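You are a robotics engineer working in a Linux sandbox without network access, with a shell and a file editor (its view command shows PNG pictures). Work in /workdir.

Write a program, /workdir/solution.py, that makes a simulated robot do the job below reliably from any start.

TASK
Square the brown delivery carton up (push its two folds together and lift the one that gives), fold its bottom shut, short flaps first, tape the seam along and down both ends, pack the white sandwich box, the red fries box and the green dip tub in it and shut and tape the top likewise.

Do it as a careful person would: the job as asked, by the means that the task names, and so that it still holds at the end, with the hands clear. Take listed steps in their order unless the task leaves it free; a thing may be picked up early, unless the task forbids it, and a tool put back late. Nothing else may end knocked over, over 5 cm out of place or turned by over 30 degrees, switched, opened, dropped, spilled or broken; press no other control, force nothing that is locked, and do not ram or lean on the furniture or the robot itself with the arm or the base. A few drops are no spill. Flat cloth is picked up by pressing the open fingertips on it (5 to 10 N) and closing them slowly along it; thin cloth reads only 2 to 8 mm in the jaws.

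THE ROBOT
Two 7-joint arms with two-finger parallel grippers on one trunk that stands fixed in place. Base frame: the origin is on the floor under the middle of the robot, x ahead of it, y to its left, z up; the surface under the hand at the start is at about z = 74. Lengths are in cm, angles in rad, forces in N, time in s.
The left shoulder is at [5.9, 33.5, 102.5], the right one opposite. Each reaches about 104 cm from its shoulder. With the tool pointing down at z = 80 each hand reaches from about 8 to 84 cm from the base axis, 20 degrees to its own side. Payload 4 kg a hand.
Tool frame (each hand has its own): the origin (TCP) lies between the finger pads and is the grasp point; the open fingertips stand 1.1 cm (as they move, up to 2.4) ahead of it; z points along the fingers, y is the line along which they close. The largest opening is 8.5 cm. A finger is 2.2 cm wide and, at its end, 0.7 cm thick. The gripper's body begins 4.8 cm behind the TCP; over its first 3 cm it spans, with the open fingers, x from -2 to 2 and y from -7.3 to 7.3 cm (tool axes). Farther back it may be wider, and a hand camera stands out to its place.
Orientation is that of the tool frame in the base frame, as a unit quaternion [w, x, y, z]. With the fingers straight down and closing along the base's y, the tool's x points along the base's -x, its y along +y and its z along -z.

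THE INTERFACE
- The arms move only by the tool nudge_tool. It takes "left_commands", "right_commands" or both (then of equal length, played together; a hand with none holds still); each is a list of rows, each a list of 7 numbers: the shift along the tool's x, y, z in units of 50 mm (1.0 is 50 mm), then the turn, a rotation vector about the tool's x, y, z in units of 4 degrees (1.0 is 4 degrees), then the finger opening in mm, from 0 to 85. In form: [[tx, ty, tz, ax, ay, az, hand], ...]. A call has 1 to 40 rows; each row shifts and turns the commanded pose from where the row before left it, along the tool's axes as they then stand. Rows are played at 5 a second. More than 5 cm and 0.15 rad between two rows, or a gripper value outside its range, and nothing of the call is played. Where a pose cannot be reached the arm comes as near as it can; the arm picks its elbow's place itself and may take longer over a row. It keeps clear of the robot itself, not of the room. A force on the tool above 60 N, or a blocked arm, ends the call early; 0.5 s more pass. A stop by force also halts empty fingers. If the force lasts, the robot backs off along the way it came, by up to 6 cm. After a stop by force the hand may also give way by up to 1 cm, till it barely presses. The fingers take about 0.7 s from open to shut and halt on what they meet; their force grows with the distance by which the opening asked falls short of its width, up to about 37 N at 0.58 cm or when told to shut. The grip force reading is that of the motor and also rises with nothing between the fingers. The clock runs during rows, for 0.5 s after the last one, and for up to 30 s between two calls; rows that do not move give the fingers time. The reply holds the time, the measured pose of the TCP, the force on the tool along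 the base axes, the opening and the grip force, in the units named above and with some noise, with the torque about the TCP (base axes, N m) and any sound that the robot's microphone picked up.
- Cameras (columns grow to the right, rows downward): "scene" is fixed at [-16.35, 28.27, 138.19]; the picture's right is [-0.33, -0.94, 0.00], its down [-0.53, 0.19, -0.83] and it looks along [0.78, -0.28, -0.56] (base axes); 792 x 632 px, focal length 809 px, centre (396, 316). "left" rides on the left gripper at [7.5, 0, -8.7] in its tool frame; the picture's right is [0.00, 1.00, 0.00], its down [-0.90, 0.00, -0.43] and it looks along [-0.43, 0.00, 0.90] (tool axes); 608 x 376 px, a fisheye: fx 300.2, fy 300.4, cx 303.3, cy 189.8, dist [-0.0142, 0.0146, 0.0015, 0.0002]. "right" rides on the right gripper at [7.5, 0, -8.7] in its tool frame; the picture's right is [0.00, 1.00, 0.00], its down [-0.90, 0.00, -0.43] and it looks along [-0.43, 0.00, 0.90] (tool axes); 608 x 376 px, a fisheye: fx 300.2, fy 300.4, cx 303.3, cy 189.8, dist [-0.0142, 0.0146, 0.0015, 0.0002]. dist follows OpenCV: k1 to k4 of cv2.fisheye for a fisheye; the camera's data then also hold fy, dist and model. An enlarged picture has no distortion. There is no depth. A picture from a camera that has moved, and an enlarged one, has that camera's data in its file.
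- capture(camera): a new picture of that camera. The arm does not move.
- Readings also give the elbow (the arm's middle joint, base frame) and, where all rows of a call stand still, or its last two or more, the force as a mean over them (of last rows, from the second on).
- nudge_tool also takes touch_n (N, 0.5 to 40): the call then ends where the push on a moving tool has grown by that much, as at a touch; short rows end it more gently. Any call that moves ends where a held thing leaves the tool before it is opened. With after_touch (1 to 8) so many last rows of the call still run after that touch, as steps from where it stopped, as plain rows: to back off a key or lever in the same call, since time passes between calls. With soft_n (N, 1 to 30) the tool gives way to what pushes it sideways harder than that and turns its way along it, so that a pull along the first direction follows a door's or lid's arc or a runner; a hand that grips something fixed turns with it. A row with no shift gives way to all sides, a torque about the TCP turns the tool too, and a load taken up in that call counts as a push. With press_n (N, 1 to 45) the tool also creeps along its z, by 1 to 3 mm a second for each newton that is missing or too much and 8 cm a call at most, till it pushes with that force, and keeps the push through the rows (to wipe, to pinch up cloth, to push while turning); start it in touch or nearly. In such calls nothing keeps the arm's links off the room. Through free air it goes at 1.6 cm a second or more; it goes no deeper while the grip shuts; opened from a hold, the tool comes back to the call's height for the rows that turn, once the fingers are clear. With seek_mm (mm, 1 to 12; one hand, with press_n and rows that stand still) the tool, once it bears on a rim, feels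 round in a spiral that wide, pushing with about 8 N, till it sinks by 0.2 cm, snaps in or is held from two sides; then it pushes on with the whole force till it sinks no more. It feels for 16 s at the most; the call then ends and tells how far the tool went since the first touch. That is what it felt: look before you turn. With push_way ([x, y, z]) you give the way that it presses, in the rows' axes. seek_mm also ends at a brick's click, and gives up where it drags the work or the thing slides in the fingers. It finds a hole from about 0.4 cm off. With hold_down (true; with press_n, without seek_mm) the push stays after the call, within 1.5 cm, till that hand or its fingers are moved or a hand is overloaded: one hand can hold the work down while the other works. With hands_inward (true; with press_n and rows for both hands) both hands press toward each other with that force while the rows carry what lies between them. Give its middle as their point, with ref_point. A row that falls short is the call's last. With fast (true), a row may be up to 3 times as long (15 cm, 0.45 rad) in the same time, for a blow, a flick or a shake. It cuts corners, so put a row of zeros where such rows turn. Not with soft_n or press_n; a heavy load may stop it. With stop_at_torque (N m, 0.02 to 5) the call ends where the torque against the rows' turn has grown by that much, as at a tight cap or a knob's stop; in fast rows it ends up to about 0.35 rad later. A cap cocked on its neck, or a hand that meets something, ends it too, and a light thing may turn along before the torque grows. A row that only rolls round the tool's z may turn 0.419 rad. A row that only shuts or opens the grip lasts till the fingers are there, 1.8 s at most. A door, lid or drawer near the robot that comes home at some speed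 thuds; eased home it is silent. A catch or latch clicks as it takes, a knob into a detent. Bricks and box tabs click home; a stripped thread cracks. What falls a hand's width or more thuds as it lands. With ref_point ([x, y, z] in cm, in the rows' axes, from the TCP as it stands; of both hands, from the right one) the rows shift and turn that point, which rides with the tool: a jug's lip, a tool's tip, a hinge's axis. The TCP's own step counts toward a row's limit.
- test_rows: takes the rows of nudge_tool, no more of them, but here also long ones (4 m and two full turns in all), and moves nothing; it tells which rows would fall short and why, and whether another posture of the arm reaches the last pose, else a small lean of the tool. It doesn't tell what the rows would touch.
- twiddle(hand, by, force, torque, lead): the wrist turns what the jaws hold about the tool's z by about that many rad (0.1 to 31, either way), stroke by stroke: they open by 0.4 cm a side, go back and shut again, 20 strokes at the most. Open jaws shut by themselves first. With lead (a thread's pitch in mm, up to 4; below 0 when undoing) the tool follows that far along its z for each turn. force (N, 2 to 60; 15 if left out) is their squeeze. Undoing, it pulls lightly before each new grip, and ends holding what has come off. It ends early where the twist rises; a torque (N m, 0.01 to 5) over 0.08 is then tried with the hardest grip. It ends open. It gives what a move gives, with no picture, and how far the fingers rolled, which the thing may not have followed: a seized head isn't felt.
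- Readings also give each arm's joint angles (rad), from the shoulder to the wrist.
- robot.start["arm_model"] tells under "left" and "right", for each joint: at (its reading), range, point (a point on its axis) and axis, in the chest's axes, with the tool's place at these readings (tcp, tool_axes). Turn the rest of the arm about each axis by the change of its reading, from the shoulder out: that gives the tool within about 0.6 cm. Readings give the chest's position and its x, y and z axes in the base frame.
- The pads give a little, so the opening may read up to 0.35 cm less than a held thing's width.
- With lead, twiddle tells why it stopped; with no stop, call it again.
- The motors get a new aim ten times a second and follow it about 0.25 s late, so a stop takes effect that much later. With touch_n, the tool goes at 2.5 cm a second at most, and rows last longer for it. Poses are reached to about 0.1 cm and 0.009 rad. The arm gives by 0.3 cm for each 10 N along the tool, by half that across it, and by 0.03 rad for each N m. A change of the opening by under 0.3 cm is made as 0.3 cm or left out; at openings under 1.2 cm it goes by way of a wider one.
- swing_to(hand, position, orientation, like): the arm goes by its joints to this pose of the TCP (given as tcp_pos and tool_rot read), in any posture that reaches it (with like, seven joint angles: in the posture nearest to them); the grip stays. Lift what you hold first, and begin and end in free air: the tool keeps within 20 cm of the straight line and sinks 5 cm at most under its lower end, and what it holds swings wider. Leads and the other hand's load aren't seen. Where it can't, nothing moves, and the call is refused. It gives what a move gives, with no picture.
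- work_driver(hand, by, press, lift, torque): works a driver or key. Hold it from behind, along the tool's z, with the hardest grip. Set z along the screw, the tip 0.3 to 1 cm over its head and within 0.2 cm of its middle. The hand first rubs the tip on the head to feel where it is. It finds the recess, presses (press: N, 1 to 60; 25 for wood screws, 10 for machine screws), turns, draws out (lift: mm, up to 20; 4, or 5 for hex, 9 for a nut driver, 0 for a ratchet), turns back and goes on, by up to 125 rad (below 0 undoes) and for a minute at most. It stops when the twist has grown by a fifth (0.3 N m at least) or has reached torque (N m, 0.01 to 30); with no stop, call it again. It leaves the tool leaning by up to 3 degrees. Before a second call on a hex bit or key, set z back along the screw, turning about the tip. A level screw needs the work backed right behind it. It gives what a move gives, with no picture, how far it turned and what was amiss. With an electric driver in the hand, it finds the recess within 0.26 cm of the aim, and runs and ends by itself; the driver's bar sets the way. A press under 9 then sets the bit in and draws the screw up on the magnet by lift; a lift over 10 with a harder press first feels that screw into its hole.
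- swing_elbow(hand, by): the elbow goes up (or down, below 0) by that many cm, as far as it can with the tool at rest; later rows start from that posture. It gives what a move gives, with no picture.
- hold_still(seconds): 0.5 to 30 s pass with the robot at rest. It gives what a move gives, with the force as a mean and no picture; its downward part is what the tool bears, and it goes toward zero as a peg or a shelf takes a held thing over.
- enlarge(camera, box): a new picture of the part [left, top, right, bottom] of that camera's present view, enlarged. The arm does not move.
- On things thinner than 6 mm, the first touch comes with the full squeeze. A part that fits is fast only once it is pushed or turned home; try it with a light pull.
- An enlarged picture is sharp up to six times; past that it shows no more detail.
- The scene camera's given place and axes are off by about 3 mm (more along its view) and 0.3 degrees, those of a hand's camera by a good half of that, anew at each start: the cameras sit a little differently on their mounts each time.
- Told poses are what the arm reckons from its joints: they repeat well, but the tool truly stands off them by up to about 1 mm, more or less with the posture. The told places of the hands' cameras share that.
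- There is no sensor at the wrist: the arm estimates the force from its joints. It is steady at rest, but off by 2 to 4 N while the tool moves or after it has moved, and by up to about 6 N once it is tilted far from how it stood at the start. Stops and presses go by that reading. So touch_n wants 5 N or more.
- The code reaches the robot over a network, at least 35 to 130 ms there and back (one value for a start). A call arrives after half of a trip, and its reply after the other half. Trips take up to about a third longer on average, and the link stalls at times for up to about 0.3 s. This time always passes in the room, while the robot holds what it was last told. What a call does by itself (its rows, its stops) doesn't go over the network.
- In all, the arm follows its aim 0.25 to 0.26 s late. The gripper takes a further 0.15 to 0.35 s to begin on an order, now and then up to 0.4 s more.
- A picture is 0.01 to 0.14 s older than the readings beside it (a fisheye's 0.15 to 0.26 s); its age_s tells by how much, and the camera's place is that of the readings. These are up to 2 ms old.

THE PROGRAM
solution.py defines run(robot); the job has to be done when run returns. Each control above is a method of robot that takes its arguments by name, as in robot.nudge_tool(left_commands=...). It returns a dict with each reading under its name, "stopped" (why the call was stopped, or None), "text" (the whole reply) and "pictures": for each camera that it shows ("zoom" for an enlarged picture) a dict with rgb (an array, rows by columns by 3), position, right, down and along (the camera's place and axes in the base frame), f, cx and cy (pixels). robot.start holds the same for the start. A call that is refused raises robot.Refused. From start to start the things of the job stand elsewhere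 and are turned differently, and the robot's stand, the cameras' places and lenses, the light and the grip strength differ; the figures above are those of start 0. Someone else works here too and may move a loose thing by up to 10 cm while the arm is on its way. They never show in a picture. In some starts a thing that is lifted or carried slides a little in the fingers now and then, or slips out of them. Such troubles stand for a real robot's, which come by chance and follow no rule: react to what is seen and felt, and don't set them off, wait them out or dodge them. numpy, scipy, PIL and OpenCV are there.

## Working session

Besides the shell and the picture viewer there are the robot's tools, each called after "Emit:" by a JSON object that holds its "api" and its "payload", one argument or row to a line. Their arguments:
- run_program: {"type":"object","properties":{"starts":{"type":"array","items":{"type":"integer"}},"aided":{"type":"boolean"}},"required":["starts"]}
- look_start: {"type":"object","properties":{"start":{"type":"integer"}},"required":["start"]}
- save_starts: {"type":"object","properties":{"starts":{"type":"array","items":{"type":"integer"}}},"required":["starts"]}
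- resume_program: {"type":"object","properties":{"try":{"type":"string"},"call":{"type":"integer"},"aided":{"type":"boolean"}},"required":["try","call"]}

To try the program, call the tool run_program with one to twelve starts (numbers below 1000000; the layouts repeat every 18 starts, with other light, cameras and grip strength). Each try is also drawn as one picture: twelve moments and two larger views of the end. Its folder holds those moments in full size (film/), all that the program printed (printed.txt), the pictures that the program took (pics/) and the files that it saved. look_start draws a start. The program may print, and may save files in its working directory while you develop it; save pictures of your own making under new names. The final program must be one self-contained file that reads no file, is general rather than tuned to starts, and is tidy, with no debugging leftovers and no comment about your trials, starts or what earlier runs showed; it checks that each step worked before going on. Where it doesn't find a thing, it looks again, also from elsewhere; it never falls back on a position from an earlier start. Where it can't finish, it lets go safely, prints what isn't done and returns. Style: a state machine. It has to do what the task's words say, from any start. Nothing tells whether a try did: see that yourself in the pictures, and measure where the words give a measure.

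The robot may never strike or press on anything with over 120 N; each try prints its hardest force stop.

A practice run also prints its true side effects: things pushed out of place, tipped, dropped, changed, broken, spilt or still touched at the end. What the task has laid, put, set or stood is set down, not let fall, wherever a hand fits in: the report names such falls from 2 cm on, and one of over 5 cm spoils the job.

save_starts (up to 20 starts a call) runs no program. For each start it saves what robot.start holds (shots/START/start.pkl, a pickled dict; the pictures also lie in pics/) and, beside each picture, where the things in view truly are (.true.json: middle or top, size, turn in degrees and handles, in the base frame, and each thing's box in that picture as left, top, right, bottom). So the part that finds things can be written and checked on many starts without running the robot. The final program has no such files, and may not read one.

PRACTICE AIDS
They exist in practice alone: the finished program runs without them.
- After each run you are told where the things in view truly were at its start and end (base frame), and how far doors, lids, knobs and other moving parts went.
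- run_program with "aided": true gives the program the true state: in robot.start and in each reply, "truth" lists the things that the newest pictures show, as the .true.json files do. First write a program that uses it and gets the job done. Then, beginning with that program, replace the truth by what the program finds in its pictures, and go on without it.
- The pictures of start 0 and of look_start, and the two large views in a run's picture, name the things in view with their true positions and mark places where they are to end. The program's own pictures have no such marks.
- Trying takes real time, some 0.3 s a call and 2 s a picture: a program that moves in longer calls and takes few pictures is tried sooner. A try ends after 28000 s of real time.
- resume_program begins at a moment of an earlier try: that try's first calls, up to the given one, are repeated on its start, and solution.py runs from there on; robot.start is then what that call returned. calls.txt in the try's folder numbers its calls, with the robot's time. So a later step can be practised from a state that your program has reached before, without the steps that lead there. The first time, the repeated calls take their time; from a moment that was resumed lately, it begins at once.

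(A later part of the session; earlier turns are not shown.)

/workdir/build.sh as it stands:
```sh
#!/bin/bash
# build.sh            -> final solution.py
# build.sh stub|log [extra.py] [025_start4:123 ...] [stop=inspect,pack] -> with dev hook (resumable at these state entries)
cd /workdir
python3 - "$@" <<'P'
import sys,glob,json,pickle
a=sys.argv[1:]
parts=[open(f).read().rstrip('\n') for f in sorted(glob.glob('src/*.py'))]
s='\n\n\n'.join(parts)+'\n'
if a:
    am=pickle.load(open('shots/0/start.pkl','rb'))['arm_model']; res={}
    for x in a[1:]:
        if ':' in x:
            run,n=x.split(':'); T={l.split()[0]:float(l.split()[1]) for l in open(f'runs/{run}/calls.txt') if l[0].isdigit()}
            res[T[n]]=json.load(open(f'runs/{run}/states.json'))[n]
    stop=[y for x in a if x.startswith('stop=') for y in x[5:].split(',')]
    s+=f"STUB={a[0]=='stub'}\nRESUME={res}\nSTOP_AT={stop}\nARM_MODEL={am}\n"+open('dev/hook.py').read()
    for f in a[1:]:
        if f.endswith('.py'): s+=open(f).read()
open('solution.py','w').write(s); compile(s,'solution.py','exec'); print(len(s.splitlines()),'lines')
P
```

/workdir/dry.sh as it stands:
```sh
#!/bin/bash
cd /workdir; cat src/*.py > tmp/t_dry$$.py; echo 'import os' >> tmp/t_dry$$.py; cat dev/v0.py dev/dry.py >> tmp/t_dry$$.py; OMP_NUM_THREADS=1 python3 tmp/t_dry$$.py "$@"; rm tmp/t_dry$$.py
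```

View /workdir/tmp/m.png

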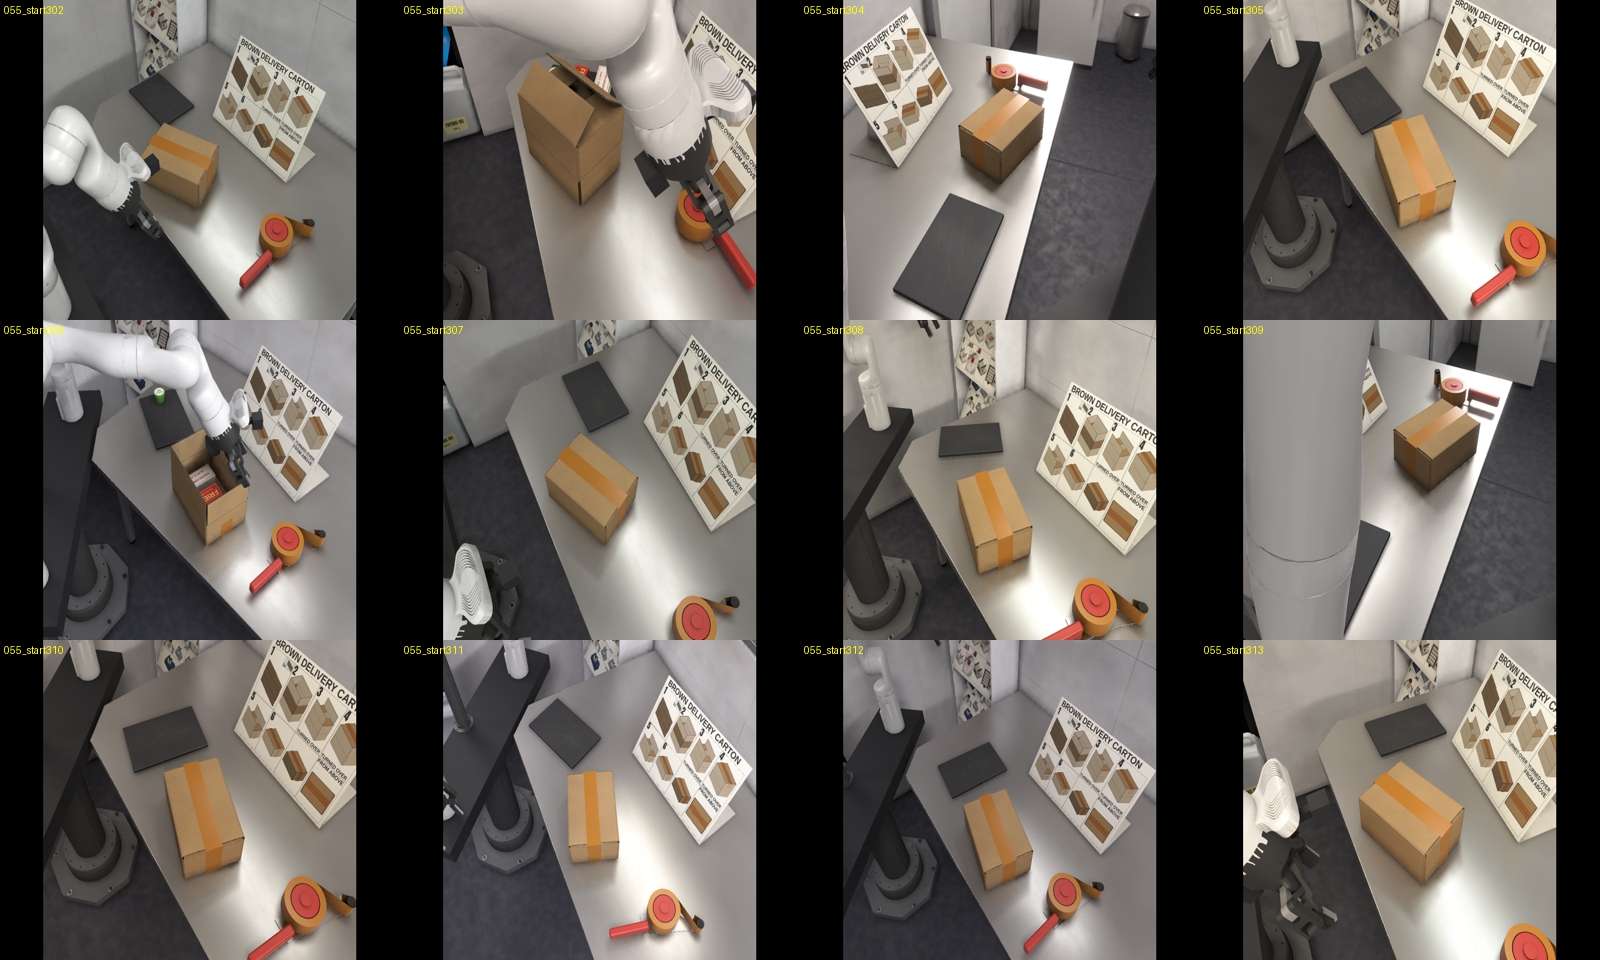

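```bash
cd /workdir && ./build.sh && python3 -m pyflakes solution.py 2>&1 | head; wc -l solution.py; awk 'length>150' solution.py | wc -l; (./dry.sh 0 1 2 3 4 5 > tmp/d1.txt 2>&1 &); ./dry.sh 9 12 15 16 17 > tmp/d2.txt 2>&1; while pgrep -f t_dry >/dev/null; do sleep 2; done; cut -c1-220 tmp/d1.txt tmp/d2.txt; cp solution.py tmp/solution_056.py; rm -rf tmp/src_056; cp -r src tmp/src_056
```

```text
2068 lines
python3.13: No module named pyflakes
2068 solution.py
0
== 0  up [36.  5. 12.] 1.9 up [36.  3. 12.] 2.0The carton is packed and taped.
  726s swings 38 115s cpu 17 fold_long l lim 0.1; set_down<return_gun r risk 18.1
== 1  up [39. -9. 12.] 3.2 up [37. -9. 12.] 2.5The carton is packed and taped.
  858s swings 47 171s cpu 22 watch<check_square l swingrisk 1.6; set_down<return_gun r risk 18.1
== 2  up [37.  3. 12.] 2.2 up [36. -0. 12.] 2.0The carton is packed and taped.
  780s swings 39 137s cpu 18 square l lim 0.1; carry<turn l lim 0.1; fold_long l lim 0.1; set_down<return_gun r risk 18.1
== 3  draw 18.0 8 up [37.  6. 12.] 2.0 up [36. -0. 12.] 1.8The carton is packed and taped.
  794s swings 41 141s cpu 17 make_room l CAB 2.0; fold_long l lim 0.1; set_down<return_gun r risk 18.1
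== 4  draw 14.0 8 up [35.  7. 12.] 1.3 up [36.  5. 12.] 2.0The carton is packed and taped.
  771s swings 41 138s cpu 17 fold_long l lim 0.1; set_down<return_gun r risk 18.1; stand_by<pick l CAB 0.6
== 5  draw 1.0 4 up [36.  8. 12.] 1.5 up [35.  7. 12.] 1.2The carton is packed and taped.
  752s swings 35 123s cpu 17 fold_long l lim 0.1; set_down<return_gun r risk 18.1; stand_by<pick l CAB 0.6
== 9  up [ 38. -11.  12.] 2.7 up [ 36. -10.  12.] 2.0The carton is packed and taped.
  819s swings 45 157s cpu 20 watch<check_square l swingrisk 1.2; set_down<return_gun r risk 18.1
== 12  up [37. -7. 12.] 2.2 up [36. -9. 12.] 1.7The carton is packed and taped.
  795s swings 44 159s cpu 19 square l strain 1.1; square l sing 0.2; watch<check_square l swingrisk 1.8; fold_long l lim 0.1; fetch_gun r strain 0.2; tape r sing 0.2; return_gun r sing 0.2; set_down<return_gun r risk 18.
== 15  up [36. -8. 12.] 1.8 up [36. -8. 12.] 1.6The carton is packed and taped.
  809s swings 42 140s cpu 18 watch<check_square l swingrisk 1.5; fetch_gun r strain 0.2; lower<take_handle r sing 0.1; tape r sing 0.2; return_gun r sing 0.2; set_down<return_gun r risk 18.1
== 16  draw 19.0 12 up [35.  7. 12.] 1.2 up [36.  5. 12.] 2.0The carton is packed and taped.
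  790s swings 39 139s cpu 17 set_down<return_gun r risk 18.1; stand_by<pick l CAB 0.7
== 17  draw 8.0 2 up [36.  5. 12.] 1.9 up [35.  6. 12.] 1.5The carton is packed and taped.
  758s swings 37 125s cpu 17 set_down<return_gun r risk 18.1
```

Emit:
{"api": "run_program", "payload": {
  "starts": [303,306,314,315,316,317,318,319,320,321,322,323]
}}

```text
start 303: the program ran to its end; ended at 985 s after 468 calls; force stops 0; side effects: none; picture: runs/056_start303/film.png
truly, at the start (base frame, cm): white sandwich box middle [83.1, 7.1, 77.3], turned -122.0 degrees; brown delivery carton inside top [64.0, -17.5, 82.8], turned -90.0 degrees; red fries box middle [75.3, 12.5, 77.2], turned -127.0 degrees; green dip tub middle [67.9, 17.6, 77.1], turned -124.0 degrees; brown delivery carton back bottom flap middle [59.1, -34.5, 75.2], turned to 0.0 degrees (shut 90.0, open 0.0); brown delivery carton front bottom flap middle [59.1, -17.5, 74.2], turned to 0.0 degrees (shut 90.0, open 0.0); brown delivery carton left bottom flap middle [59.5, -14.0, 74.9], turned to 0.0 degrees (shut 90.0, open 0.0); brown delivery carton right bottom flap middle [59.5, -38.0, 74.5], turned to -0.0 degrees (shut 90.0, open 0.0); brown delivery carton back wall middle [68.5, -34.5, 75.2], turned to 178.0 degrees (shut 90.0, open 0.0); brown delivery carton left wall middle [68.5, -14.0, 74.9], turned to 2.0 degrees (shut 90.0, open 0.0); brown delivery carton right wall middle [68.5, -38.0, 74.5], turned to 2.0 degrees (shut 90.0, open 0.0); brown delivery carton back top flap middle [77.9, -34.5, 75.2], turned to 0.0 degrees (shut 90.0, open 0.0); brown delivery carton front top flap middle [77.9, -17.5, 74.2], turned to 0.0 degrees (shut 90.0, open 0.0); brown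 delivery carton left top flap middle [77.5, -14.0, 74.9], turned to 0.0 degrees (shut 90.0, open 0.0); brown delivery carton right top flap middle [77.5, -38.0, 74.5], turned to -0.0 degrees (shut 90.0, open 0.0)
truly, at the end (base frame, cm): brown delivery carton middle [74.9, -13.8, 79.2], turned -65.0 degrees
truly, parts that move: brown delivery carton back bottom flap turns from 90 (shut) to 0 (open) degrees: 0 at the start, 0 to 90.3 on the way, 90 at the end; brown delivery carton front bottom flap turns from 90 (shut) to 0 (open) degrees: 0 at the start, 0 to 90.3 on the way, 90 at the end; brown delivery carton left bottom flap turns from 90 (shut) to 0 (open) degrees: 0 at the start, 0 to 125.9 on the way, 89.7 at the end; brown delivery carton right bottom flap turns from 90 (shut) to 0 (open) degrees: -0 at the start, -0 to 129.9 on the way, 89.7 at the end; brown delivery carton back wall turns from 90 (shut) to 0 (open) degrees: 178 at the start, 45 to 178 on the way, 90.2 at the end; brown delivery carton left wall turns from 90 (shut) to 0 (open) degrees: 2 at the start, 2 to 135 on the way, 89.8 at the end; brown delivery carton right wall turns from 90 (shut) to 0 (open) degrees: 2 at the start, 2 to 135 on the way, 89.8 at the end; brown delivery carton back top flap turns from 90 (shut) to 0 (open) degrees: 0 at the start, -0.7 to 90.3 on the way, 90.1 at the end
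pass_on: the sandwich box slipped out of the fingers
The carton is packed and taped.

start 306: the program ran to its end; ended at 870 s after 415 calls; force stops 0; side effects: none; picture: runs/056_start306/film.png
truly, at the start (base frame, cm): brown delivery carton middle [59.9, -4.4, 74.2], turned -61.0 degrees; white sandwich box middle [51.8, 20.3, 77.3], turned -159.0 degrees; brown delivery carton inside top [56.0, -6.5, 82.8], turned -61.0 degrees; red fries box middle [48.7, 29.2, 77.2], turned -164.0 degrees; green dip tub middle [45.8, 37.7, 77.1], turned -161.0 degrees; black order board middle [48.9, 28.8, 74.6], turned -161.0 degrees; brown delivery carton left bottom flap middle [50.3, -5.7, 74.9], turned to 0.0 degrees (shut 90.0, open 0.0); brown delivery carton front bottom flap middle [51.7, -8.9, 74.2], turned to 0.0 degrees (shut 90.0, open 0.0); brown delivery carton left wall middle [58.2, -1.3, 74.9], turned to 2.0 degrees (shut 90.0, open 0.0); brown delivery carton back bottom flap middle [60.0, -23.8, 75.2], turned to 0.0 degrees (shut 90.0, open 0.0); brown delivery carton right bottom flap middle [62.0, -26.6, 74.5], turned to -0.0 degrees (shut 90.0, open 0.0); brown delivery carton back wall middle [68.2, -19.2, 75.2], turned to 178.0 degrees (shut 90.0, open 0.0); brown delivery carton left top flap middle [66.0, 3.1, 74.9], turned to 0.0 degrees (shut 90.0, open 0.0); brown delivery carton front top flap middle [68.1, 0.2, 74.2], turned to 0.0 degrees (shut 90.0, open 0.0); brown delivery carton right wall middle [69.9, -22.3, 74.5], turned to 2.0 degrees (shut 90.0, open 0.0); brown delivery carton back top flap middle [76.4, -14.6, 75.2], turned to 0.0 degrees (shut 90.0, open 0.0)
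truly, at the end (base frame, cm): brown delivery carton middle [74.0, -7.3, 79.2], turned -64.0 degrees; black order board middle [48.9, 28.8, 74.6], turned -161.0 degrees; roller grill leaflet middle [41.3, 85.1, 87.3], turned -45.0 degrees
truly, parts that move: brown delivery carton left bottom flap turns from 90 (shut) to 0 (open) degrees: 0 at the start, 0 to 128.6 on the way, 89.7 at the end; brown delivery carton front bottom flap turns from 90 (shut) to 0 (open) degrees: 0 at the start, -0.2 to 90.3 on the way, 90 at the end; brown delivery carton left wall turns from 90 (shut) to 0 (open) degrees: 2 at the start, 2 to 135 on the way, 89.7 at the end; brown delivery carton back bottom flap turns from 90 (shut) to 0 (open) degrees: 0 at the start, 0 to 90.3 on the way, 90 at the end; brown delivery carton right bottom flap turns from 90 (shut) to 0 (open) degrees: -0 at the start, -0 to 128.8 on the way, 89.7 at the end; brown delivery carton back wall turns from 90 (shut) to 0 (open) degrees: 178 at the start, 45 to 178 on the way, 90.3 at the end; brown delivery carton left top flap turns from 90 (shut) to 0 (open) degrees: 0 at the start, 0 to 117.6 on the way, 90 at the end; brown delivery carton front top flap turns from 90 (shut) to 0 (open) degrees: 0 at the start, -0.2 to 90.3 on the way, 90.3 at the end
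The carton is packed and taped.

start 314: the program ran to its end; ended at 901 s after 427 calls; force stops 0; side effects: none; picture: runs/056_start314/film.png
truly, at the start (base frame, cm): brown delivery carton middle [60.6, -10.1, 74.2], turned -53.0 degrees; white sandwich box middle [52.6, 12.3, 77.3], turned -135.0 degrees; brown delivery carton inside top [57.0, -12.8, 82.8], turned -53.0 degrees; red fries box middle [46.1, 19.2, 77.2], turned -140.0 degrees; green dip tub middle [40.0, 25.8, 77.1], turned -137.0 degrees; black order board middle [46.5, 18.9, 74.6], turned -137.0 degrees; brown delivery carton back bottom flap middle [63.2, -29.3, 75.2], turned to 0.0 degrees (shut 90.0, open 0.0); brown delivery carton front bottom flap middle [53.0, -15.7, 74.2], turned to 0.0 degrees (shut 90.0, open 0.0); brown delivery carton right bottom flap middle [65.6, -31.9, 74.5], turned to -0.0 degrees (shut 90.0, open 0.0); brown delivery carton left bottom flap middle [51.2, -12.7, 74.9], turned to 0.0 degrees (shut 90.0, open 0.0); brown delivery carton back wall middle [70.7, -23.7, 75.2], turned to 178.0 degrees (shut 90.0, open 0.0); brown delivery carton right wall middle [72.8, -26.6, 74.5], turned to 2.0 degrees (shut 90.0, open 0.0); brown delivery carton left wall middle [58.5, -7.3, 74.9], turned to 2.0 degrees (shut 90.0, open 0.0); brown delivery carton back top flap middle [78.2, -18.2, 75.2], turned to 0.0 degrees (shut 90.0, open 0.0); brown delivery carton right top flap middle [80.0, -21.2, 74.5], turned to -0.0 degrees (shut 90.0, open 0.0); brown delivery carton front top flap middle [68.1, -4.5, 74.2], turned to 0.0 degrees (shut 90.0, open 0.0)
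truly, at the end (base frame, cm): brown delivery carton middle [71.5, -16.4, 79.2], turned -67.0 degrees; roller grill leaflet middle [41.3, 78.0, 87.3], turned -45.0 degrees; brown delivery carton back wall middle [55.5, -23.3, 79.2], turned to 90.2 degrees (shut 90.0, open 0.0); brown delivery carton back top flap middle [59.5, -21.6, 84.3], turned to 89.9 degrees (shut 90.0, open 0.0)
truly, parts that move: brown delivery carton back bottom flap turns from 90 (shut) to 0 (open) degrees: 0 at the start, -1.5 to 90.3 on the way, 90 at the end; brown delivery carton front bottom flap turns from 90 (shut) to 0 (open) degrees: 0 at the start, -1.5 to 90.3 on the way, 90 at the end; brown delivery carton right bottom flap turns from 90 (shut) to 0 (open) degrees: -0 at the start, -0 to 127.1 on the way, 89.7 at the end; brown delivery carton left bottom flap turns from 90 (shut) to 0 (open) degrees: 0 at the start, 0 to 130.3 on the way, 89.7 at the end; brown delivery carton back wall turns from 90 (shut) to 0 (open) degrees: 178 at the start, 45 to 178 on the way, 90.2 at the end; brown delivery carton right wall turns from 90 (shut) to 0 (open) degrees: 2 at the start, 2 to 129.3 on the way, 89.8 at the end; brown delivery carton left wall turns from 90 (shut) to 0 (open) degrees: 2 at the start, 2 to 135 on the way, 89.8 at the end; brown delivery carton back top flap turns from 90 (shut) to 0 (open) degrees: 0 at the start, 0 to 90.3 on the way, 89.9 at the end
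The carton is packed and taped.

start 315: the program ran to its end; ended at 630 s after 309 calls; force stops 0; side effects: none; picture: runs/056_start315/film.png
truly, at the start (base frame, cm): brown delivery carton middle [67.9, -21.5, 74.2], turned -101.0 degrees; white sandwich box middle [75.4, 18.4, 77.3], turned 15.0 degrees; brown delivery carton inside top [63.5, -20.7, 82.8], turned -101.0 degrees; red fries box middle [77.5, 9.2, 77.2], turned 10.0 degrees; green dip tub middle [79.6, 0.4, 77.1], turned 13.0 degrees; brown delivery carton back bottom flap middle [55.5, -36.4, 75.2], turned to 0.0 degrees (shut 90.0, open 0.0); brown delivery carton right bottom flap middle [55.2, -39.9, 74.5], turned to -0.0 degrees (shut 90.0, open 0.0); brown delivery carton front bottom flap middle [58.7, -19.7, 74.2], turned to 0.0 degrees (shut 90.0, open 0.0); brown delivery carton left bottom flap middle [59.8, -16.4, 74.9], turned to 0.0 degrees (shut 90.0, open 0.0); black order board middle [77.4, 9.7, 74.6], turned 13.0 degrees; brown delivery carton back wall middle [64.7, -38.2, 75.2], turned to 178.0 degrees (shut 90.0, open 0.0); brown delivery carton right wall middle [64.0, -41.7, 74.5], turned to 2.0 degrees (shut 90.0, open 0.0); brown delivery carton left wall middle [68.6, -18.1, 74.9], turned to 2.0 degrees (shut 90.0, open 0.0); brown delivery carton back top flap middle [73.9, -40.0, 75.2], turned to 0.0 degrees (shut 90.0, open 0.0); brown delivery carton right top flap middle [72.8, -43.4, 74.5], turned to -0.0 degrees (shut 90.0, open 0.0); brown delivery carton front top flap middle [77.1, -23.3, 74.2], turned to 0.0 degrees (shut 90.0, open 0.0)
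truly, at the end (base frame, cm): brown delivery carton middle [69.2, -19.5, 79.2], turned -67.0 degrees; white sandwich box middle [58.3, -16.1, 76.9], turned 16.0 degrees; red fries box middle [59.8, -23.2, 76.4], turned 23.0 degrees; green dip tub middle [73.8, -17.9, 76.3], turned 29.0 degrees; brown delivery carton left top flap middle [56.4, -11.7, 88.2], turned to 0.0 degrees (shut 90.0, open 0.0); brown delivery carton front top flap middle [69.2, -19.5, 88.6], turned to -0.2 degrees (shut 90.0, open 0.0); brown delivery carton left wall middle [56.4, -11.7, 79.2], turned to 89.9 degrees (shut 90.0, open 0.0); brown delivery carton back top flap middle [53.3, -26.2, 88.6], turned to 1.2 degrees (shut 90.0, open 0.0); black order board middle [77.4, 9.7, 74.6], turned 13.0 degrees; brown delivery carton left bottom flap middle [58.1, -15.6, 74.6], turned to 89.8 degrees (shut 90.0, open 0.0); brown delivery carton right top flap middle [65.9, -34.1, 88.2], turned to -0.0 degrees (shut 90.0, open 0.0); brown delivery carton front bottom flap middle [65.2, -21.2, 74.2], turned to 90.1 degrees (shut 90.0, open 0.0); brown delivery carton back wall middle [53.2, -26.3, 79.2], turned to 90.1 degrees (shut 90.0, open 0.0)
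truly, parts that move: brown delivery carton back bottom flap turns from 90 (shut) to 0 (open) degrees: 0 at the start, -0.3 to 90.3 on the way, 90.1 at the end; brown delivery carton right bottom flap turns from 90 (shut) to 0 (open) degrees: -0 at the start, -0 to 127.8 on the way, 89.8 at the end; brown delivery carton front bottom flap turns from 90 (shut) to 0 (open) degrees: 0 at the start, 0 to 90.3 on the way, 90.1 at the end; brown delivery carton left bottom flap turns from 90 (shut) to 0 (open) degrees: 0 at the start, 0 to 128.2 on the way, 89.8 at the end; brown delivery carton back wall turns from 90 (shut) to 0 (open) degrees: 178 at the start, 45 to 178 on the way, 90.1 at the end; brown delivery carton right wall turns from 90 (shut) to 0 (open) degrees: 2 at the start, 2 to 135 on the way, 89.9 at the end; brown delivery carton left wall turns from 90 (shut) to 0 (open) degrees: 2 at the start, 2 to 135 on the way, 89.9 at the end; brown delivery carton back top flap turns from 90 (shut) to 0 (open) degrees: 0 at the start, -0.4 to 2.1 on the way, 1.2 at the end
put_in: the dip tub slipped out of the fingers
slide_food: the dip tub lies where no hand gets at it
slide_food: the dip tub lies where no hand gets at it
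slide_food: the dip tub lies where no hand gets at it
slide_food: the dip tub lies where no hand gets at it
slide_food: the dip tub lies where no hand gets at it
Not done: packing it, taping its top

start 316: the program ran to its end; ended at 953 s after 453 calls; force stops 0; side effects: none; picture: runs/056_start316/film.png
truly, at the start (base frame, cm): brown delivery carton middle [61.5, -12.9, 74.2], turned -55.0 degrees; white sandwich box middle [58.1, 19.7, 77.3], turned -103.0 degrees; brown delivery carton inside top [57.8, -15.5, 82.8], turned -55.0 degrees; red fries box middle [48.9, 22.1, 77.2], turned -108.0 degrees; green dip tub middle [40.2, 24.4, 77.1], turned -105.0 degrees; black order board middle [49.4, 22.0, 74.6], turned -105.0 degrees; brown delivery carton left bottom flap middle [52.1, -15.2, 74.9], turned to 0.0 degrees (shut 90.0, open 0.0); brown delivery carton front bottom flap middle [53.8, -18.3, 74.2], turned to 0.0 degrees (shut 90.0, open 0.0); brown delivery carton left wall middle [59.5, -10.1, 74.9], turned to 2.0 degrees (shut 90.0, open 0.0); brown delivery carton back bottom flap middle [63.5, -32.2, 75.2], turned to 0.0 degrees (shut 90.0, open 0.0); brown delivery carton left top flap middle [66.8, -4.9, 74.9], turned to 0.0 degrees (shut 90.0, open 0.0); brown delivery carton back wall middle [71.2, -26.9, 75.2], turned to 178.0 degrees (shut 90.0, open 0.0); brown delivery carton front top flap middle [69.2, -7.6, 74.2], turned to 0.0 degrees (shut 90.0, open 0.0); brown delivery carton right bottom flap middle [65.8, -34.9, 74.5], turned to -0.0 degrees (shut 90.0, open 0.0); brown delivery carton right wall middle [73.2, -29.8, 74.5], turned to 2.0 degrees (shut 90.0, open 0.0); brown delivery carton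 back top flap middle [78.9, -21.5, 75.2], turned to 0.0 degrees (shut 90.0, open 0.0)
truly, at the end (base frame, cm): brown delivery carton middle [70.4, -15.0, 79.2], turned -63.0 degrees; roller grill leaflet middle [41.3, 78.0, 87.3], turned -45.0 degrees; brown delivery carton back wall middle [55.0, -23.0, 79.2], turned to 90.2 degrees (shut 90.0, open 0.0); brown delivery carton back top flap middle [58.8, -21.1, 84.3], turned to 90.0 degrees (shut 90.0, open 0.0); black order board middle [49.4, 22.0, 74.6], turned -105.0 degrees
truly, parts that move: brown delivery carton left bottom flap turns from 90 (shut) to 0 (open) degrees: 0 at the start, 0 to 129.8 on the way, 89.7 at the end; brown delivery carton front bottom flap turns from 90 (shut) to 0 (open) degrees: 0 at the start, -0.1 to 90.3 on the way, 90 at the end; brown delivery carton left wall turns from 90 (shut) to 0 (open) degrees: 2 at the start, 2 to 135 on the way, 89.8 at the end; brown delivery carton back bottom flap turns from 90 (shut) to 0 (open) degrees: 0 at the start, -0.1 to 90.3 on the way, 89.9 at the end; brown delivery carton left top flap turns from 90 (shut) to 0 (open) degrees: 0 at the start, 0 to 118.2 on the way, 90 at the end; brown delivery carton back wall turns from 90 (shut) to 0 (open) degrees: 178 at the start, 45 to 178 on the way, 90.2 at the end; brown delivery carton front top flap turns from 90 (shut) to 0 (open) degrees: 0 at the start, -0.9 to 90.3 on the way, 90.3 at the end; brown delivery carton right bottom flap turns from 90 (shut) to 0 (open) degrees: -0 at the start, -0 to 127.8 on the way, 89.7 at the end
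put_in: the fingers do not get down beside the fries box
The carton is packed and taped.

start 317: the program ran to its end; ended at 929 s after 440 calls; force stops 0; side effects: none; picture: runs/056_start317/film.png
truly, at the start (base frame, cm): brown delivery carton middle [64.5, -12.7, 74.2], turned -57.0 degrees; white sandwich box middle [45.7, 17.7, 77.3], turned 111.0 degrees; brown delivery carton inside top [60.7, -15.2, 82.8], turned -57.0 degrees; red fries box middle [54.7, 20.8, 77.2], turned 106.0 degrees; green dip tub middle [63.2, 23.7, 77.1], turned 109.0 degrees; brown delivery carton left bottom flap middle [55.0, -14.7, 74.9], turned to 0.0 degrees (shut 90.0, open 0.0); brown delivery carton front bottom flap middle [56.6, -17.9, 74.2], turned to 0.0 degrees (shut 90.0, open 0.0); brown delivery carton left wall middle [62.5, -9.8, 74.9], turned to 2.0 degrees (shut 90.0, open 0.0); brown delivery carton back bottom flap middle [66.0, -32.1, 75.2], turned to 0.0 degrees (shut 90.0, open 0.0); brown delivery carton right bottom flap middle [68.2, -34.8, 74.5], turned to -0.0 degrees (shut 90.0, open 0.0); black order board middle [54.2, 20.6, 74.6], turned 109.0 degrees; brown delivery carton back wall middle [73.8, -26.9, 75.2], turned to 178.0 degrees (shut 90.0, open 0.0); brown delivery carton left top flap middle [70.0, -4.9, 74.9], turned to 0.0 degrees (shut 90.0, open 0.0); brown delivery carton front top flap middle [72.3, -7.6, 74.2], turned to 0.0 degrees (shut 90.0, open 0.0); brown delivery carton right wall middle [75.7, -29.9, 74.5], turned to 2.0 degrees (shut 90.0, open 0.0); brown delivery carton back top flap middle [81.6, -21.8, 75.2], turned to 0.0 degrees (shut 90.0, open 0.0)
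truly, at the end (base frame, cm): brown delivery carton middle [74.0, -10.9, 79.2], turned -65.0 degrees; roller grill leaflet middle [44.8, 81.6, 87.3], turned -45.0 degrees
truly, parts that move: brown delivery carton left bottom flap turns from 90 (shut) to 0 (open) degrees: 0 at the start, 0 to 129.5 on the way, 89.7 at the end; brown delivery carton front bottom flap turns from 90 (shut) to 0 (open) degrees: 0 at the start, -0.3 to 90.3 on the way, 90 at the end; brown delivery carton left wall turns from 90 (shut) to 0 (open) degrees: 2 at the start, 2 to 135 on the way, 89.9 at the end; brown delivery carton back bottom flap turns from 90 (shut) to 0 (open) degrees: 0 at the start, -0.1 to 90.3 on the way, 90 at the end; brown delivery carton right bottom flap turns from 90 (shut) to 0 (open) degrees: -0 at the start, -0 to 127.8 on the way, 89.7 at the end; brown delivery carton back wall turns from 90 (shut) to 0 (open) degrees: 178 at the start, 45 to 178 on the way, 90.1 at the end; brown delivery carton left top flap turns from 90 (shut) to 0 (open) degrees: 0 at the start, 0 to 117.1 on the way, 90 at the end; brown delivery carton front top flap turns from 90 (shut) to 0 (open) degrees: 0 at the start, -0.3 to 90.3 on the way, 90.3 at the end
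put_in: the fingers missed the dip tub
The carton is packed and taped.

start 318: the program ran to its end; ended at 945 s after 438 calls; force stops 0; side effects: none; picture: runs/056_start318/film.png
truly, at the start (base frame, cm): brown delivery carton middle [58.5, -17.5, 74.2], turned -90.0 degrees; white sandwich box middle [61.9, 16.9, 77.3], turned 70.0 degrees; brown delivery carton inside top [54.0, -17.5, 82.8], turned -90.0 degrees; red fries box middle [70.8, 13.4, 77.2], turned 65.0 degrees; green dip tub middle [79.1, 10.1, 77.1], turned 68.0 degrees; brown delivery carton front bottom flap middle [49.1, -17.5, 74.2], turned to 0.0 degrees (shut 90.0, open 0.0); brown delivery carton left bottom flap middle [49.5, -14.0, 74.9], turned to 0.0 degrees (shut 90.0, open 0.0); brown delivery carton left wall middle [58.5, -14.0, 74.9], turned to 2.0 degrees (shut 90.0, open 0.0); brown delivery carton back bottom flap middle [49.1, -34.5, 75.2], turned to 0.0 degrees (shut 90.0, open 0.0); brown delivery carton back wall middle [58.5, -34.5, 75.2], turned to 178.0 degrees (shut 90.0, open 0.0); brown delivery carton right bottom flap middle [49.5, -38.0, 74.5], turned to -0.0 degrees (shut 90.0, open 0.0); black order board middle [70.3, 13.6, 74.6], turned 68.0 degrees; brown delivery carton right wall middle [58.5, -38.0, 74.5], turned to 2.0 degrees (shut 90.0, open 0.0); brown delivery carton left top flap middle [67.5, -14.0, 74.9], turned to 0.0 degrees (shut 90.0, open 0.0); brown delivery carton front top flap middle [67.9, -17.5, 74.2], turned to 0.0 degrees (shut 90.0, open 0.0); brown delivery carton back top flap middle [67.9, -34.5, 75.2], turned to 0.0 degrees (shut 90.0, open 0.0)
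truly, at the end (base frame, cm): brown delivery carton middle [65.7, -21.7, 79.2], turned -65.0 degrees; brown delivery carton back wall middle [50.0, -29.1, 79.2], turned to 90.2 degrees (shut 90.0, open 0.0); brown delivery carton back top flap middle [53.9, -27.2, 84.3], turned to 90.1 degrees (shut 90.0, open 0.0); brown delivery carton right top flap middle [61.1, -32.5, 83.9], turned to 90.0 degrees (shut 90.0, open 0.0); brown delivery carton right wall middle [63.0, -36.4, 79.2], turned to 89.8 degrees (shut 90.0, open 0.0); brown delivery carton left top flap middle [54.5, -18.2, 83.9], turned to 90.0 degrees (shut 90.0, open 0.0); red tape gun middle [62.5, -59.2, 76.9], turned -1.0 degrees; brown delivery carton front top flap middle [61.8, -23.5, 84.3], turned to 90.3 degrees (shut 90.0, open 0.0)
truly, parts that move: brown delivery carton front bottom flap turns from 90 (shut) to 0 (open) degrees: 0 at the start, 0 to 90.3 on the way, 90 at the end; brown delivery carton left bottom flap turns from 90 (shut) to 0 (open) degrees: 0 at the start, 0 to 127.9 on the way, 89.7 at the end; brown delivery carton left wall turns from 90 (shut) to 0 (open) degrees: 2 at the start, 2 to 135 on the way, 89.8 at the end; brown delivery carton back bottom flap turns from 90 (shut) to 0 (open) degrees: 0 at the start, -0.2 to 90.3 on the way, 90 at the end; brown delivery carton back wall turns from 90 (shut) to 0 (open) degrees: 178 at the start, 45 to 178 on the way, 90.2 at the end; brown delivery carton right bottom flap turns from 90 (shut) to 0 (open) degrees: -0 at the start, -0 to 128.1 on the way, 89.7 at the end; brown delivery carton right wall turns from 90 (shut) to 0 (open) degrees: 2 at the start, 2 to 135 on the way, 89.8 at the end; brown delivery carton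 left top flap turns from 90 (shut) to 0 (open) degrees: 0 at the start, 0 to 117.6 on the way, 90 at the end
The carton is packed and taped.

start 319: the program ran to its end; ended at 930 s after 424 calls; force stops 0; side effects: none; picture: runs/056_start319/film.png
truly, at the start (base frame, cm): brown delivery carton middle [60.8, -13.4, 74.2], turned -45.0 degrees; white sandwich box middle [51.3, 15.2, 77.3], turned -43.0 degrees; brown delivery carton inside top [57.7, -16.6, 82.8], turned -45.0 degrees; red fries box middle [44.5, 8.5, 77.2], turned -48.0 degrees; green dip tub middle [38.2, 2.1, 77.1], turned -45.0 degrees; black order board middle [44.9, 8.8, 74.6], turned -45.0 degrees; brown delivery carton left top flap middle [64.7, -4.6, 74.9], turned to 0.0 degrees (shut 90.0, open 0.0); brown delivery carton left bottom flap middle [52.0, -17.3, 74.9], turned to 0.0 degrees (shut 90.0, open 0.0); brown delivery carton front bottom flap middle [54.2, -20.1, 74.2], turned to 0.0 degrees (shut 90.0, open 0.0); brown delivery carton left wall middle [58.3, -11.0, 74.9], turned to 2.0 degrees (shut 90.0, open 0.0); brown delivery carton front top flap middle [67.4, -6.8, 74.2], turned to 0.0 degrees (shut 90.0, open 0.0); brown delivery carton back bottom flap middle [66.2, -32.1, 75.2], turned to 0.0 degrees (shut 90.0, open 0.0); brown delivery carton right bottom flap middle [68.9, -34.3, 74.5], turned to -0.0 degrees (shut 90.0, open 0.0); brown delivery carton back wall middle [72.8, -25.5, 75.2], turned to 178.0 degrees (shut 90.0, open 0.0); brown delivery carton right wall middle [75.3, -28.0, 74.5], turned to 2.0 degrees (shut 90.0, open 0.0); carton leaflet middle [93.0, 6.7, 87.3], turned -45.0 degrees
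truly, at the end (base frame, cm): brown delivery carton middle [72.0, -16.4, 79.2], turned -64.0 degrees; roller grill leaflet middle [41.3, 78.0, 87.3], turned -45.0 degrees; brown delivery carton back wall middle [56.4, -24.0, 79.2], turned to 90.2 degrees (shut 90.0, open 0.0); brown delivery carton back top flap middle [60.2, -22.1, 84.3], turned to 90.1 degrees (shut 90.0, open 0.0)
truly, parts that move: brown delivery carton left top flap turns from 90 (shut) to 0 (open) degrees: 0 at the start, 0 to 118.7 on the way, 90 at the end; brown delivery carton left bottom flap turns from 90 (shut) to 0 (open) degrees: 0 at the start, 0 to 131.1 on the way, 89.7 at the end; brown delivery carton front bottom flap turns from 90 (shut) to 0 (open) degrees: 0 at the start, -0.2 to 90.3 on the way, 90 at the end; brown delivery carton left wall turns from 90 (shut) to 0 (open) degrees: 2 at the start, 2 to 135 on the way, 89.8 at the end; brown delivery carton front top flap turns from 90 (shut) to 0 (open) degrees: 0 at the start, -0.1 to 90.3 on the way, 90.3 at the end; brown delivery carton back bottom flap turns from 90 (shut) to 0 (open) degrees: 0 at the start, 0 to 90.3 on the way, 90 at the end; brown delivery carton right bottom flap turns from 90 (shut) to 0 (open) degrees: -0 at the start, -0 to 125.8 on the way, 89.7 at the end; brown delivery carton back wall turns from 90 (shut) to 0 (open) degrees: 178 at the start, 45 to 178 on the way, 90.2 at the end
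The carton is packed and taped.

start 320: the program ran to its end; ended at 974 s after 443 calls; force stops 0; side effects: none; picture: runs/056_start320/film.png
truly, at the start (base frame, cm): brown delivery carton middle [63.5, -22.5, 74.2], turned -90.0 degrees; white sandwich box middle [79.0, 22.5, 77.3], turned 2.0 degrees; brown delivery carton inside top [59.0, -22.5, 82.8], turned -90.0 degrees; red fries box middle [79.0, 13.0, 77.2], turned -3.0 degrees; green dip tub middle [79.0, 4.0, 77.1], turned 0.0 degrees; brown delivery carton left bottom flap middle [54.5, -19.0, 74.9], turned to 0.0 degrees (shut 90.0, open 0.0); brown delivery carton front bottom flap middle [54.1, -22.5, 74.2], turned to 0.0 degrees (shut 90.0, open 0.0); brown delivery carton back bottom flap middle [54.1, -39.5, 75.2], turned to 0.0 degrees (shut 90.0, open 0.0); brown delivery carton left wall middle [63.5, -19.0, 74.9], turned to 2.0 degrees (shut 90.0, open 0.0); brown delivery carton right bottom flap middle [54.5, -43.0, 74.5], turned to -0.0 degrees (shut 90.0, open 0.0); brown delivery carton back wall middle [63.5, -39.5, 75.2], turned to 178.0 degrees (shut 90.0, open 0.0); brown delivery carton right wall middle [63.5, -43.0, 74.5], turned to 2.0 degrees (shut 90.0, open 0.0); brown delivery carton left top flap middle [72.5, -19.0, 74.9], turned to 0.0 degrees (shut 90.0, open 0.0); brown delivery carton front top flap middle [72.9, -22.5, 74.2], turned to 0.0 degrees (shut 90.0, open 0.0); black order board middle [79.0, 13.5, 74.6], turned 0.0 degrees; brown delivery carton back top flap middle [72.9, -39.5, 75.2], turned to 0.0 degrees (shut 90.0, open 0.0)
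truly, at the end (base frame, cm): brown delivery carton middle [70.2, -19.9, 79.2], turned -67.0 degrees; brown delivery carton back wall middle [54.2, -26.7, 79.2], turned to 90.2 degrees (shut 90.0, open 0.0); brown delivery carton back top flap middle [58.2, -25.0, 84.3], turned to 90.1 degrees (shut 90.0, open 0.0); brown delivery carton right top flap middle [65.3, -30.6, 83.9], turned to 90.0 degrees (shut 90.0, open 0.0)
truly, parts that move: brown delivery carton left bottom flap turns from 90 (shut) to 0 (open) degrees: 0 at the start, 0 to 131 on the way, 89.7 at the end; brown delivery carton front bottom flap turns from 90 (shut) to 0 (open) degrees: 0 at the start, 0 to 90.3 on the way, 90 at the end; brown delivery carton back bottom flap turns from 90 (shut) to 0 (open) degrees: 0 at the start, 0 to 90.3 on the way, 90 at the end; brown delivery carton left wall turns from 90 (shut) to 0 (open) degrees: 2 at the start, 2 to 135 on the way, 89.8 at the end; brown delivery carton right bottom flap turns from 90 (shut) to 0 (open) degrees: -0 at the start, -0 to 125.4 on the way, 89.7 at the end; brown delivery carton back wall turns from 90 (shut) to 0 (open) degrees: 178 at the start, 45 to 178 on the way, 90.2 at the end; brown delivery carton right wall turns from 90 (shut) to 0 (open) degrees: 2 at the start, 2 to 135 on the way, 89.8 at the end; brown delivery carton left top flap turns from 90 (shut) to 0 (open) degrees: 0 at the start, 0 to 118.5 on the way, 90 at the end
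The carton is packed and taped.

start 321: the program ran to its end; ended at 524 s after 238 calls; force stops 0; side effects: none; picture: runs/056_start321/film.png
truly, at the start (base frame, cm): brown delivery carton middle [68.5, -17.5, 74.2], turned -90.0 degrees; white sandwich box middle [83.1, 7.1, 77.3], turned -122.0 degrees; brown delivery carton inside top [64.0, -17.5, 82.8], turned -90.0 degrees; red fries box middle [75.3, 12.5, 77.2], turned -127.0 degrees; green dip tub middle [67.9, 17.6, 77.1], turned -124.0 degrees; brown delivery carton back bottom flap middle [59.1, -34.5, 75.2], turned to 0.0 degrees (shut 90.0, open 0.0); brown delivery carton front bottom flap middle [59.1, -17.5, 74.2], turned to 0.0 degrees (shut 90.0, open 0.0); black order board middle [75.7, 12.2, 74.6], turned -124.0 degrees; brown delivery carton left bottom flap middle [59.5, -14.0, 74.9], turned to 0.0 degrees (shut 90.0, open 0.0); brown delivery carton right bottom flap middle [59.5, -38.0, 74.5], turned to -0.0 degrees (shut 90.0, open 0.0); brown delivery carton back wall middle [68.5, -34.5, 75.2], turned to 178.0 degrees (shut 90.0, open 0.0); brown delivery carton left wall middle [68.5, -14.0, 74.9], turned to 2.0 degrees (shut 90.0, open 0.0); brown delivery carton right wall middle [68.5, -38.0, 74.5], turned to 2.0 degrees (shut 90.0, open 0.0); brown delivery carton back top flap middle [77.9, -34.5, 75.2], turned to 0.0 degrees (shut 90.0, open 0.0)
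truly, at the end (base frame, cm): brown delivery carton middle [57.7, -17.1, 87.6], turned -66.0 degrees; white sandwich box middle [83.1, 7.1, 77.3], turned -122.0 degrees; brown delivery carton inside top [65.6, -13.5, 92.1], turned -66.0 degrees; red fries box middle [75.3, 12.5, 77.2], turned -127.0 degrees; green dip tub middle [67.9, 17.6, 77.1], turned -124.0 degrees; brown delivery carton back bottom flap middle [70.4, -11.4, 95.3], turned to 53.1 degrees (shut 90.0, open 0.0); brown delivery carton front bottom flap middle [60.8, -15.6, 95.3], turned to 53.1 degrees (shut 90.0, open 0.0); brown delivery carton left bottom flap middle [62.3, -6.3, 92.5], turned to 87.6 degrees (shut 90.0, open 0.0); brown delivery carton left wall middle [60.6, -2.4, 87.6], turned to 89.8 degrees (shut 90.0, open 0.0); brown delivery carton right bottom flap middle [68.8, -20.7, 92.5], turned to 87.6 degrees (shut 90.0, open 0.0); brown delivery carton back wall middle [73.5, -9.9, 87.6], turned to 90.2 degrees (shut 90.0, open 0.0); brown delivery carton right wall middle [70.6, -24.6, 87.6], turned to 89.8 degrees (shut 90.0, open 0.0); brown delivery carton left top flap middle [60.6, -2.4, 78.7], turned to -0.0 degrees (shut 90.0, open 0.0); brown delivery carton back top flap middle [73.4, -10.0, 78.3], turned to 1.0 degrees (shut 90.0, open 0.0); brown delivery carton front top flap middle [57.7, -17.1, 78.3], turned to 0.7 degrees (shut 90.0, open 0.0); brown delivery carton right top flap middle [70.6, -24.5, 78.7], turned to 1.4 degrees (shut 90.0, open 0.0)
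truly, parts that move: brown delivery carton back bottom flap turns from 90 (shut) to 0 (open) degrees: 0 at the start, -0.1 to 90.3 on the way, 53.1 at the end; brown delivery carton front bottom flap turns from 90 (shut) to 0 (open) degrees: 0 at the start, 0 to 90.3 on the way, 53.1 at the end; brown delivery carton left bottom flap turns from 90 (shut) to 0 (open) degrees: 0 at the start, 0 to 128.8 on the way, 87.6 at the end; brown delivery carton right bottom flap turns from 90 (shut) to 0 (open) degrees: -0 at the start, -0 to 127.2 on the way, 87.6 at the end; brown delivery carton back wall turns from 90 (shut) to 0 (open) degrees: 178 at the start, 45 to 178 on the way, 90.2 at the end; brown delivery carton left wall turns from 90 (shut) to 0 (open) degrees: 2 at the start, 2 to 135 on the way, 89.8 at the end; brown delivery carton right wall turns from 90 (shut) to 0 (open) degrees: 2 at the start, 2 to 135 on the way, 89.8 at the end; brown delivery carton back top flap turns from 90 (shut) to 0 (open) degrees: 0 at the start, -0.6 to 1 on the way, 1 at the end
tape: the tape gun slipped out of the fingers
locate_gun: the tape gun is not to be seen
locate_gun: the tape gun is not to be seen
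locate_gun: the tape gun is not to be seen
locate_gun: the tape gun is not to be seen
locate_gun: the tape gun is not to be seen
Not done: taping its bottom, packing it, taping its top

start 322: the program ran to its end; ended at 972 s after 459 calls; force stops 0; side effects: none; picture: runs/056_start322/film.png
truly, at the start (base frame, cm): brown delivery carton middle [60.8, -13.4, 74.2], turned -45.0 degrees; white sandwich box middle [44.3, 0.5, 77.3], turned -137.0 degrees; brown delivery carton inside top [57.7, -16.6, 82.8], turned -45.0 degrees; red fries box middle [38.1, 7.7, 77.2], turned -142.0 degrees; green dip tub middle [32.2, 14.4, 77.1], turned -139.0 degrees; brown delivery carton left bottom flap middle [52.0, -17.3, 74.9], turned to 0.0 degrees (shut 90.0, open 0.0); brown delivery carton front bottom flap middle [54.2, -20.1, 74.2], turned to 0.0 degrees (shut 90.0, open 0.0); black order board middle [38.4, 7.3, 74.6], turned -139.0 degrees; brown delivery carton left wall middle [58.3, -11.0, 74.9], turned to 2.0 degrees (shut 90.0, open 0.0); brown delivery carton back bottom flap middle [66.2, -32.1, 75.2], turned to 0.0 degrees (shut 90.0, open 0.0); brown delivery carton right bottom flap middle [68.9, -34.3, 74.5], turned to -0.0 degrees (shut 90.0, open 0.0); brown delivery carton back wall middle [72.8, -25.5, 75.2], turned to 178.0 degrees (shut 90.0, open 0.0); brown delivery carton left top flap middle [64.7, -4.6, 74.9], turned to 0.0 degrees (shut 90.0, open 0.0); brown delivery carton front top flap middle [67.4, -6.8, 74.2], turned to 0.0 degrees (shut 90.0, open 0.0); brown delivery carton right wall middle [75.3, -28.0, 74.5], turned to 2.0 degrees (shut 90.0, open 0.0); brown delivery carton back top flap middle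 [79.5, -18.8, 75.2], turned to 0.0 degrees (shut 90.0, open 0.0)
truly, at the end (base frame, cm): brown delivery carton middle [72.0, -16.5, 79.2], turned -66.0 degrees; roller grill leaflet middle [41.3, 78.0, 87.3], turned -45.0 degrees; brown delivery carton back wall middle [56.2, -23.7, 79.2], turned to 90.2 degrees (shut 90.0, open 0.0); brown delivery carton back top flap middle [60.1, -21.9, 84.3], turned to 90.0 degrees (shut 90.0, open 0.0)
truly, parts that move: brown delivery carton left bottom flap turns from 90 (shut) to 0 (open) degrees: 0 at the start, 0 to 126.2 on the way, 89.7 at the end; brown delivery carton front bottom flap turns from 90 (shut) to 0 (open) degrees: 0 at the start, -0.2 to 90.3 on the way, 90 at the end; brown delivery carton left wall turns from 90 (shut) to 0 (open) degrees: 2 at the start, 2 to 135 on the way, 89.8 at the end; brown delivery carton back bottom flap turns from 90 (shut) to 0 (open) degrees: 0 at the start, 0 to 90.3 on the way, 90 at the end; brown delivery carton right bottom flap turns from 90 (shut) to 0 (open) degrees: -0 at the start, -0 to 129.9 on the way, 89.7 at the end; brown delivery carton back wall turns from 90 (shut) to 0 (open) degrees: 178 at the start, 45 to 178 on the way, 90.2 at the end; brown delivery carton left top flap turns from 90 (shut) to 0 (open) degrees: 0 at the start, 0 to 116.9 on the way, 90 at the end; brown delivery carton front top flap turns from 90 (shut) to 0 (open) degrees: 0 at the start, -0.8 to 90.3 on the way, 90.3 at the end
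The carton is packed and taped.

start 323: the program ran to its end; ended at 970 s after 449 calls; force stops 0; side effects: none; picture: runs/056_start323/film.png
truly, at the start (base frame, cm): brown delivery carton middle [61.0, -14.7, 74.2], turned -46.0 degrees; white sandwich box middle [38.6, 21.7, 77.3], turned 42.0 degrees; brown delivery carton inside top [57.8, -17.7, 82.8], turned -46.0 degrees; red fries box middle [44.8, 14.4, 77.2], turned 37.0 degrees; green dip tub middle [50.5, 7.5, 77.1], turned 40.0 degrees; black order board middle [44.4, 14.8, 74.6], turned 40.0 degrees; brown delivery carton left bottom flap middle [52.1, -18.3, 74.9], turned to 0.0 degrees (shut 90.0, open 0.0); brown delivery carton front bottom flap middle [54.2, -21.1, 74.2], turned to 0.0 degrees (shut 90.0, open 0.0); brown delivery carton left wall middle [58.6, -12.1, 74.9], turned to 2.0 degrees (shut 90.0, open 0.0); brown delivery carton left top flap middle [65.1, -5.9, 74.9], turned to 0.0 degrees (shut 90.0, open 0.0); brown delivery carton back bottom flap middle [65.9, -33.4, 75.2], turned to 0.0 degrees (shut 90.0, open 0.0); brown delivery carton front top flap middle [67.8, -8.2, 74.2], turned to 0.0 degrees (shut 90.0, open 0.0); carton leaflet middle [89.9, 15.9, 87.3], turned -42.0 degrees
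truly, at the end (base frame, cm): brown delivery carton middle [73.8, -13.6, 79.2], turned -65.0 degrees; tower sandwich leaflet middle [44.8, 81.6, 118.3], turned -45.0 degrees; roller grill leaflet middle [44.8, 81.6, 87.3], turned -45.0 degrees
truly, parts that move: brown delivery carton left bottom flap turns from 90 (shut) to 0 (open) degrees: 0 at the start, 0 to 127.7 on the way, 89.7 at the end; brown delivery carton front bottom flap turns from 90 (shut) to 0 (open) degrees: 0 at the start, 0 to 90.3 on the way, 90 at the end; brown delivery carton left wall turns from 90 (shut) to 0 (open) degrees: 2 at the start, 2 to 135 on the way, 89.8 at the end; brown delivery carton left top flap turns from 90 (shut) to 0 (open) degrees: 0 at the start, 0 to 118 on the way, 90 at the end; brown delivery carton back bottom flap turns from 90 (shut) to 0 (open) degrees: 0 at the start, -0.1 to 90.3 on the way, 90 at the end; brown delivery carton front top flap turns from 90 (shut) to 0 (open) degrees: 0 at the start, -0.5 to 90.3 on the way, 90.3 at the end; brown delivery carton right wall turns from 90 (shut) to 0 (open) degrees: 2 at the start, 2 to 128.8 on the way, 89.8 at the end; brown delivery carton right bottom flap turns from 90 (shut) to 0 (open) degrees: -0 at the start, -0 to 127.2 on the way, 89.7 at the end
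fetch_gun: the fingers do not get down beside the tape gun
The carton is packed and taped.
```

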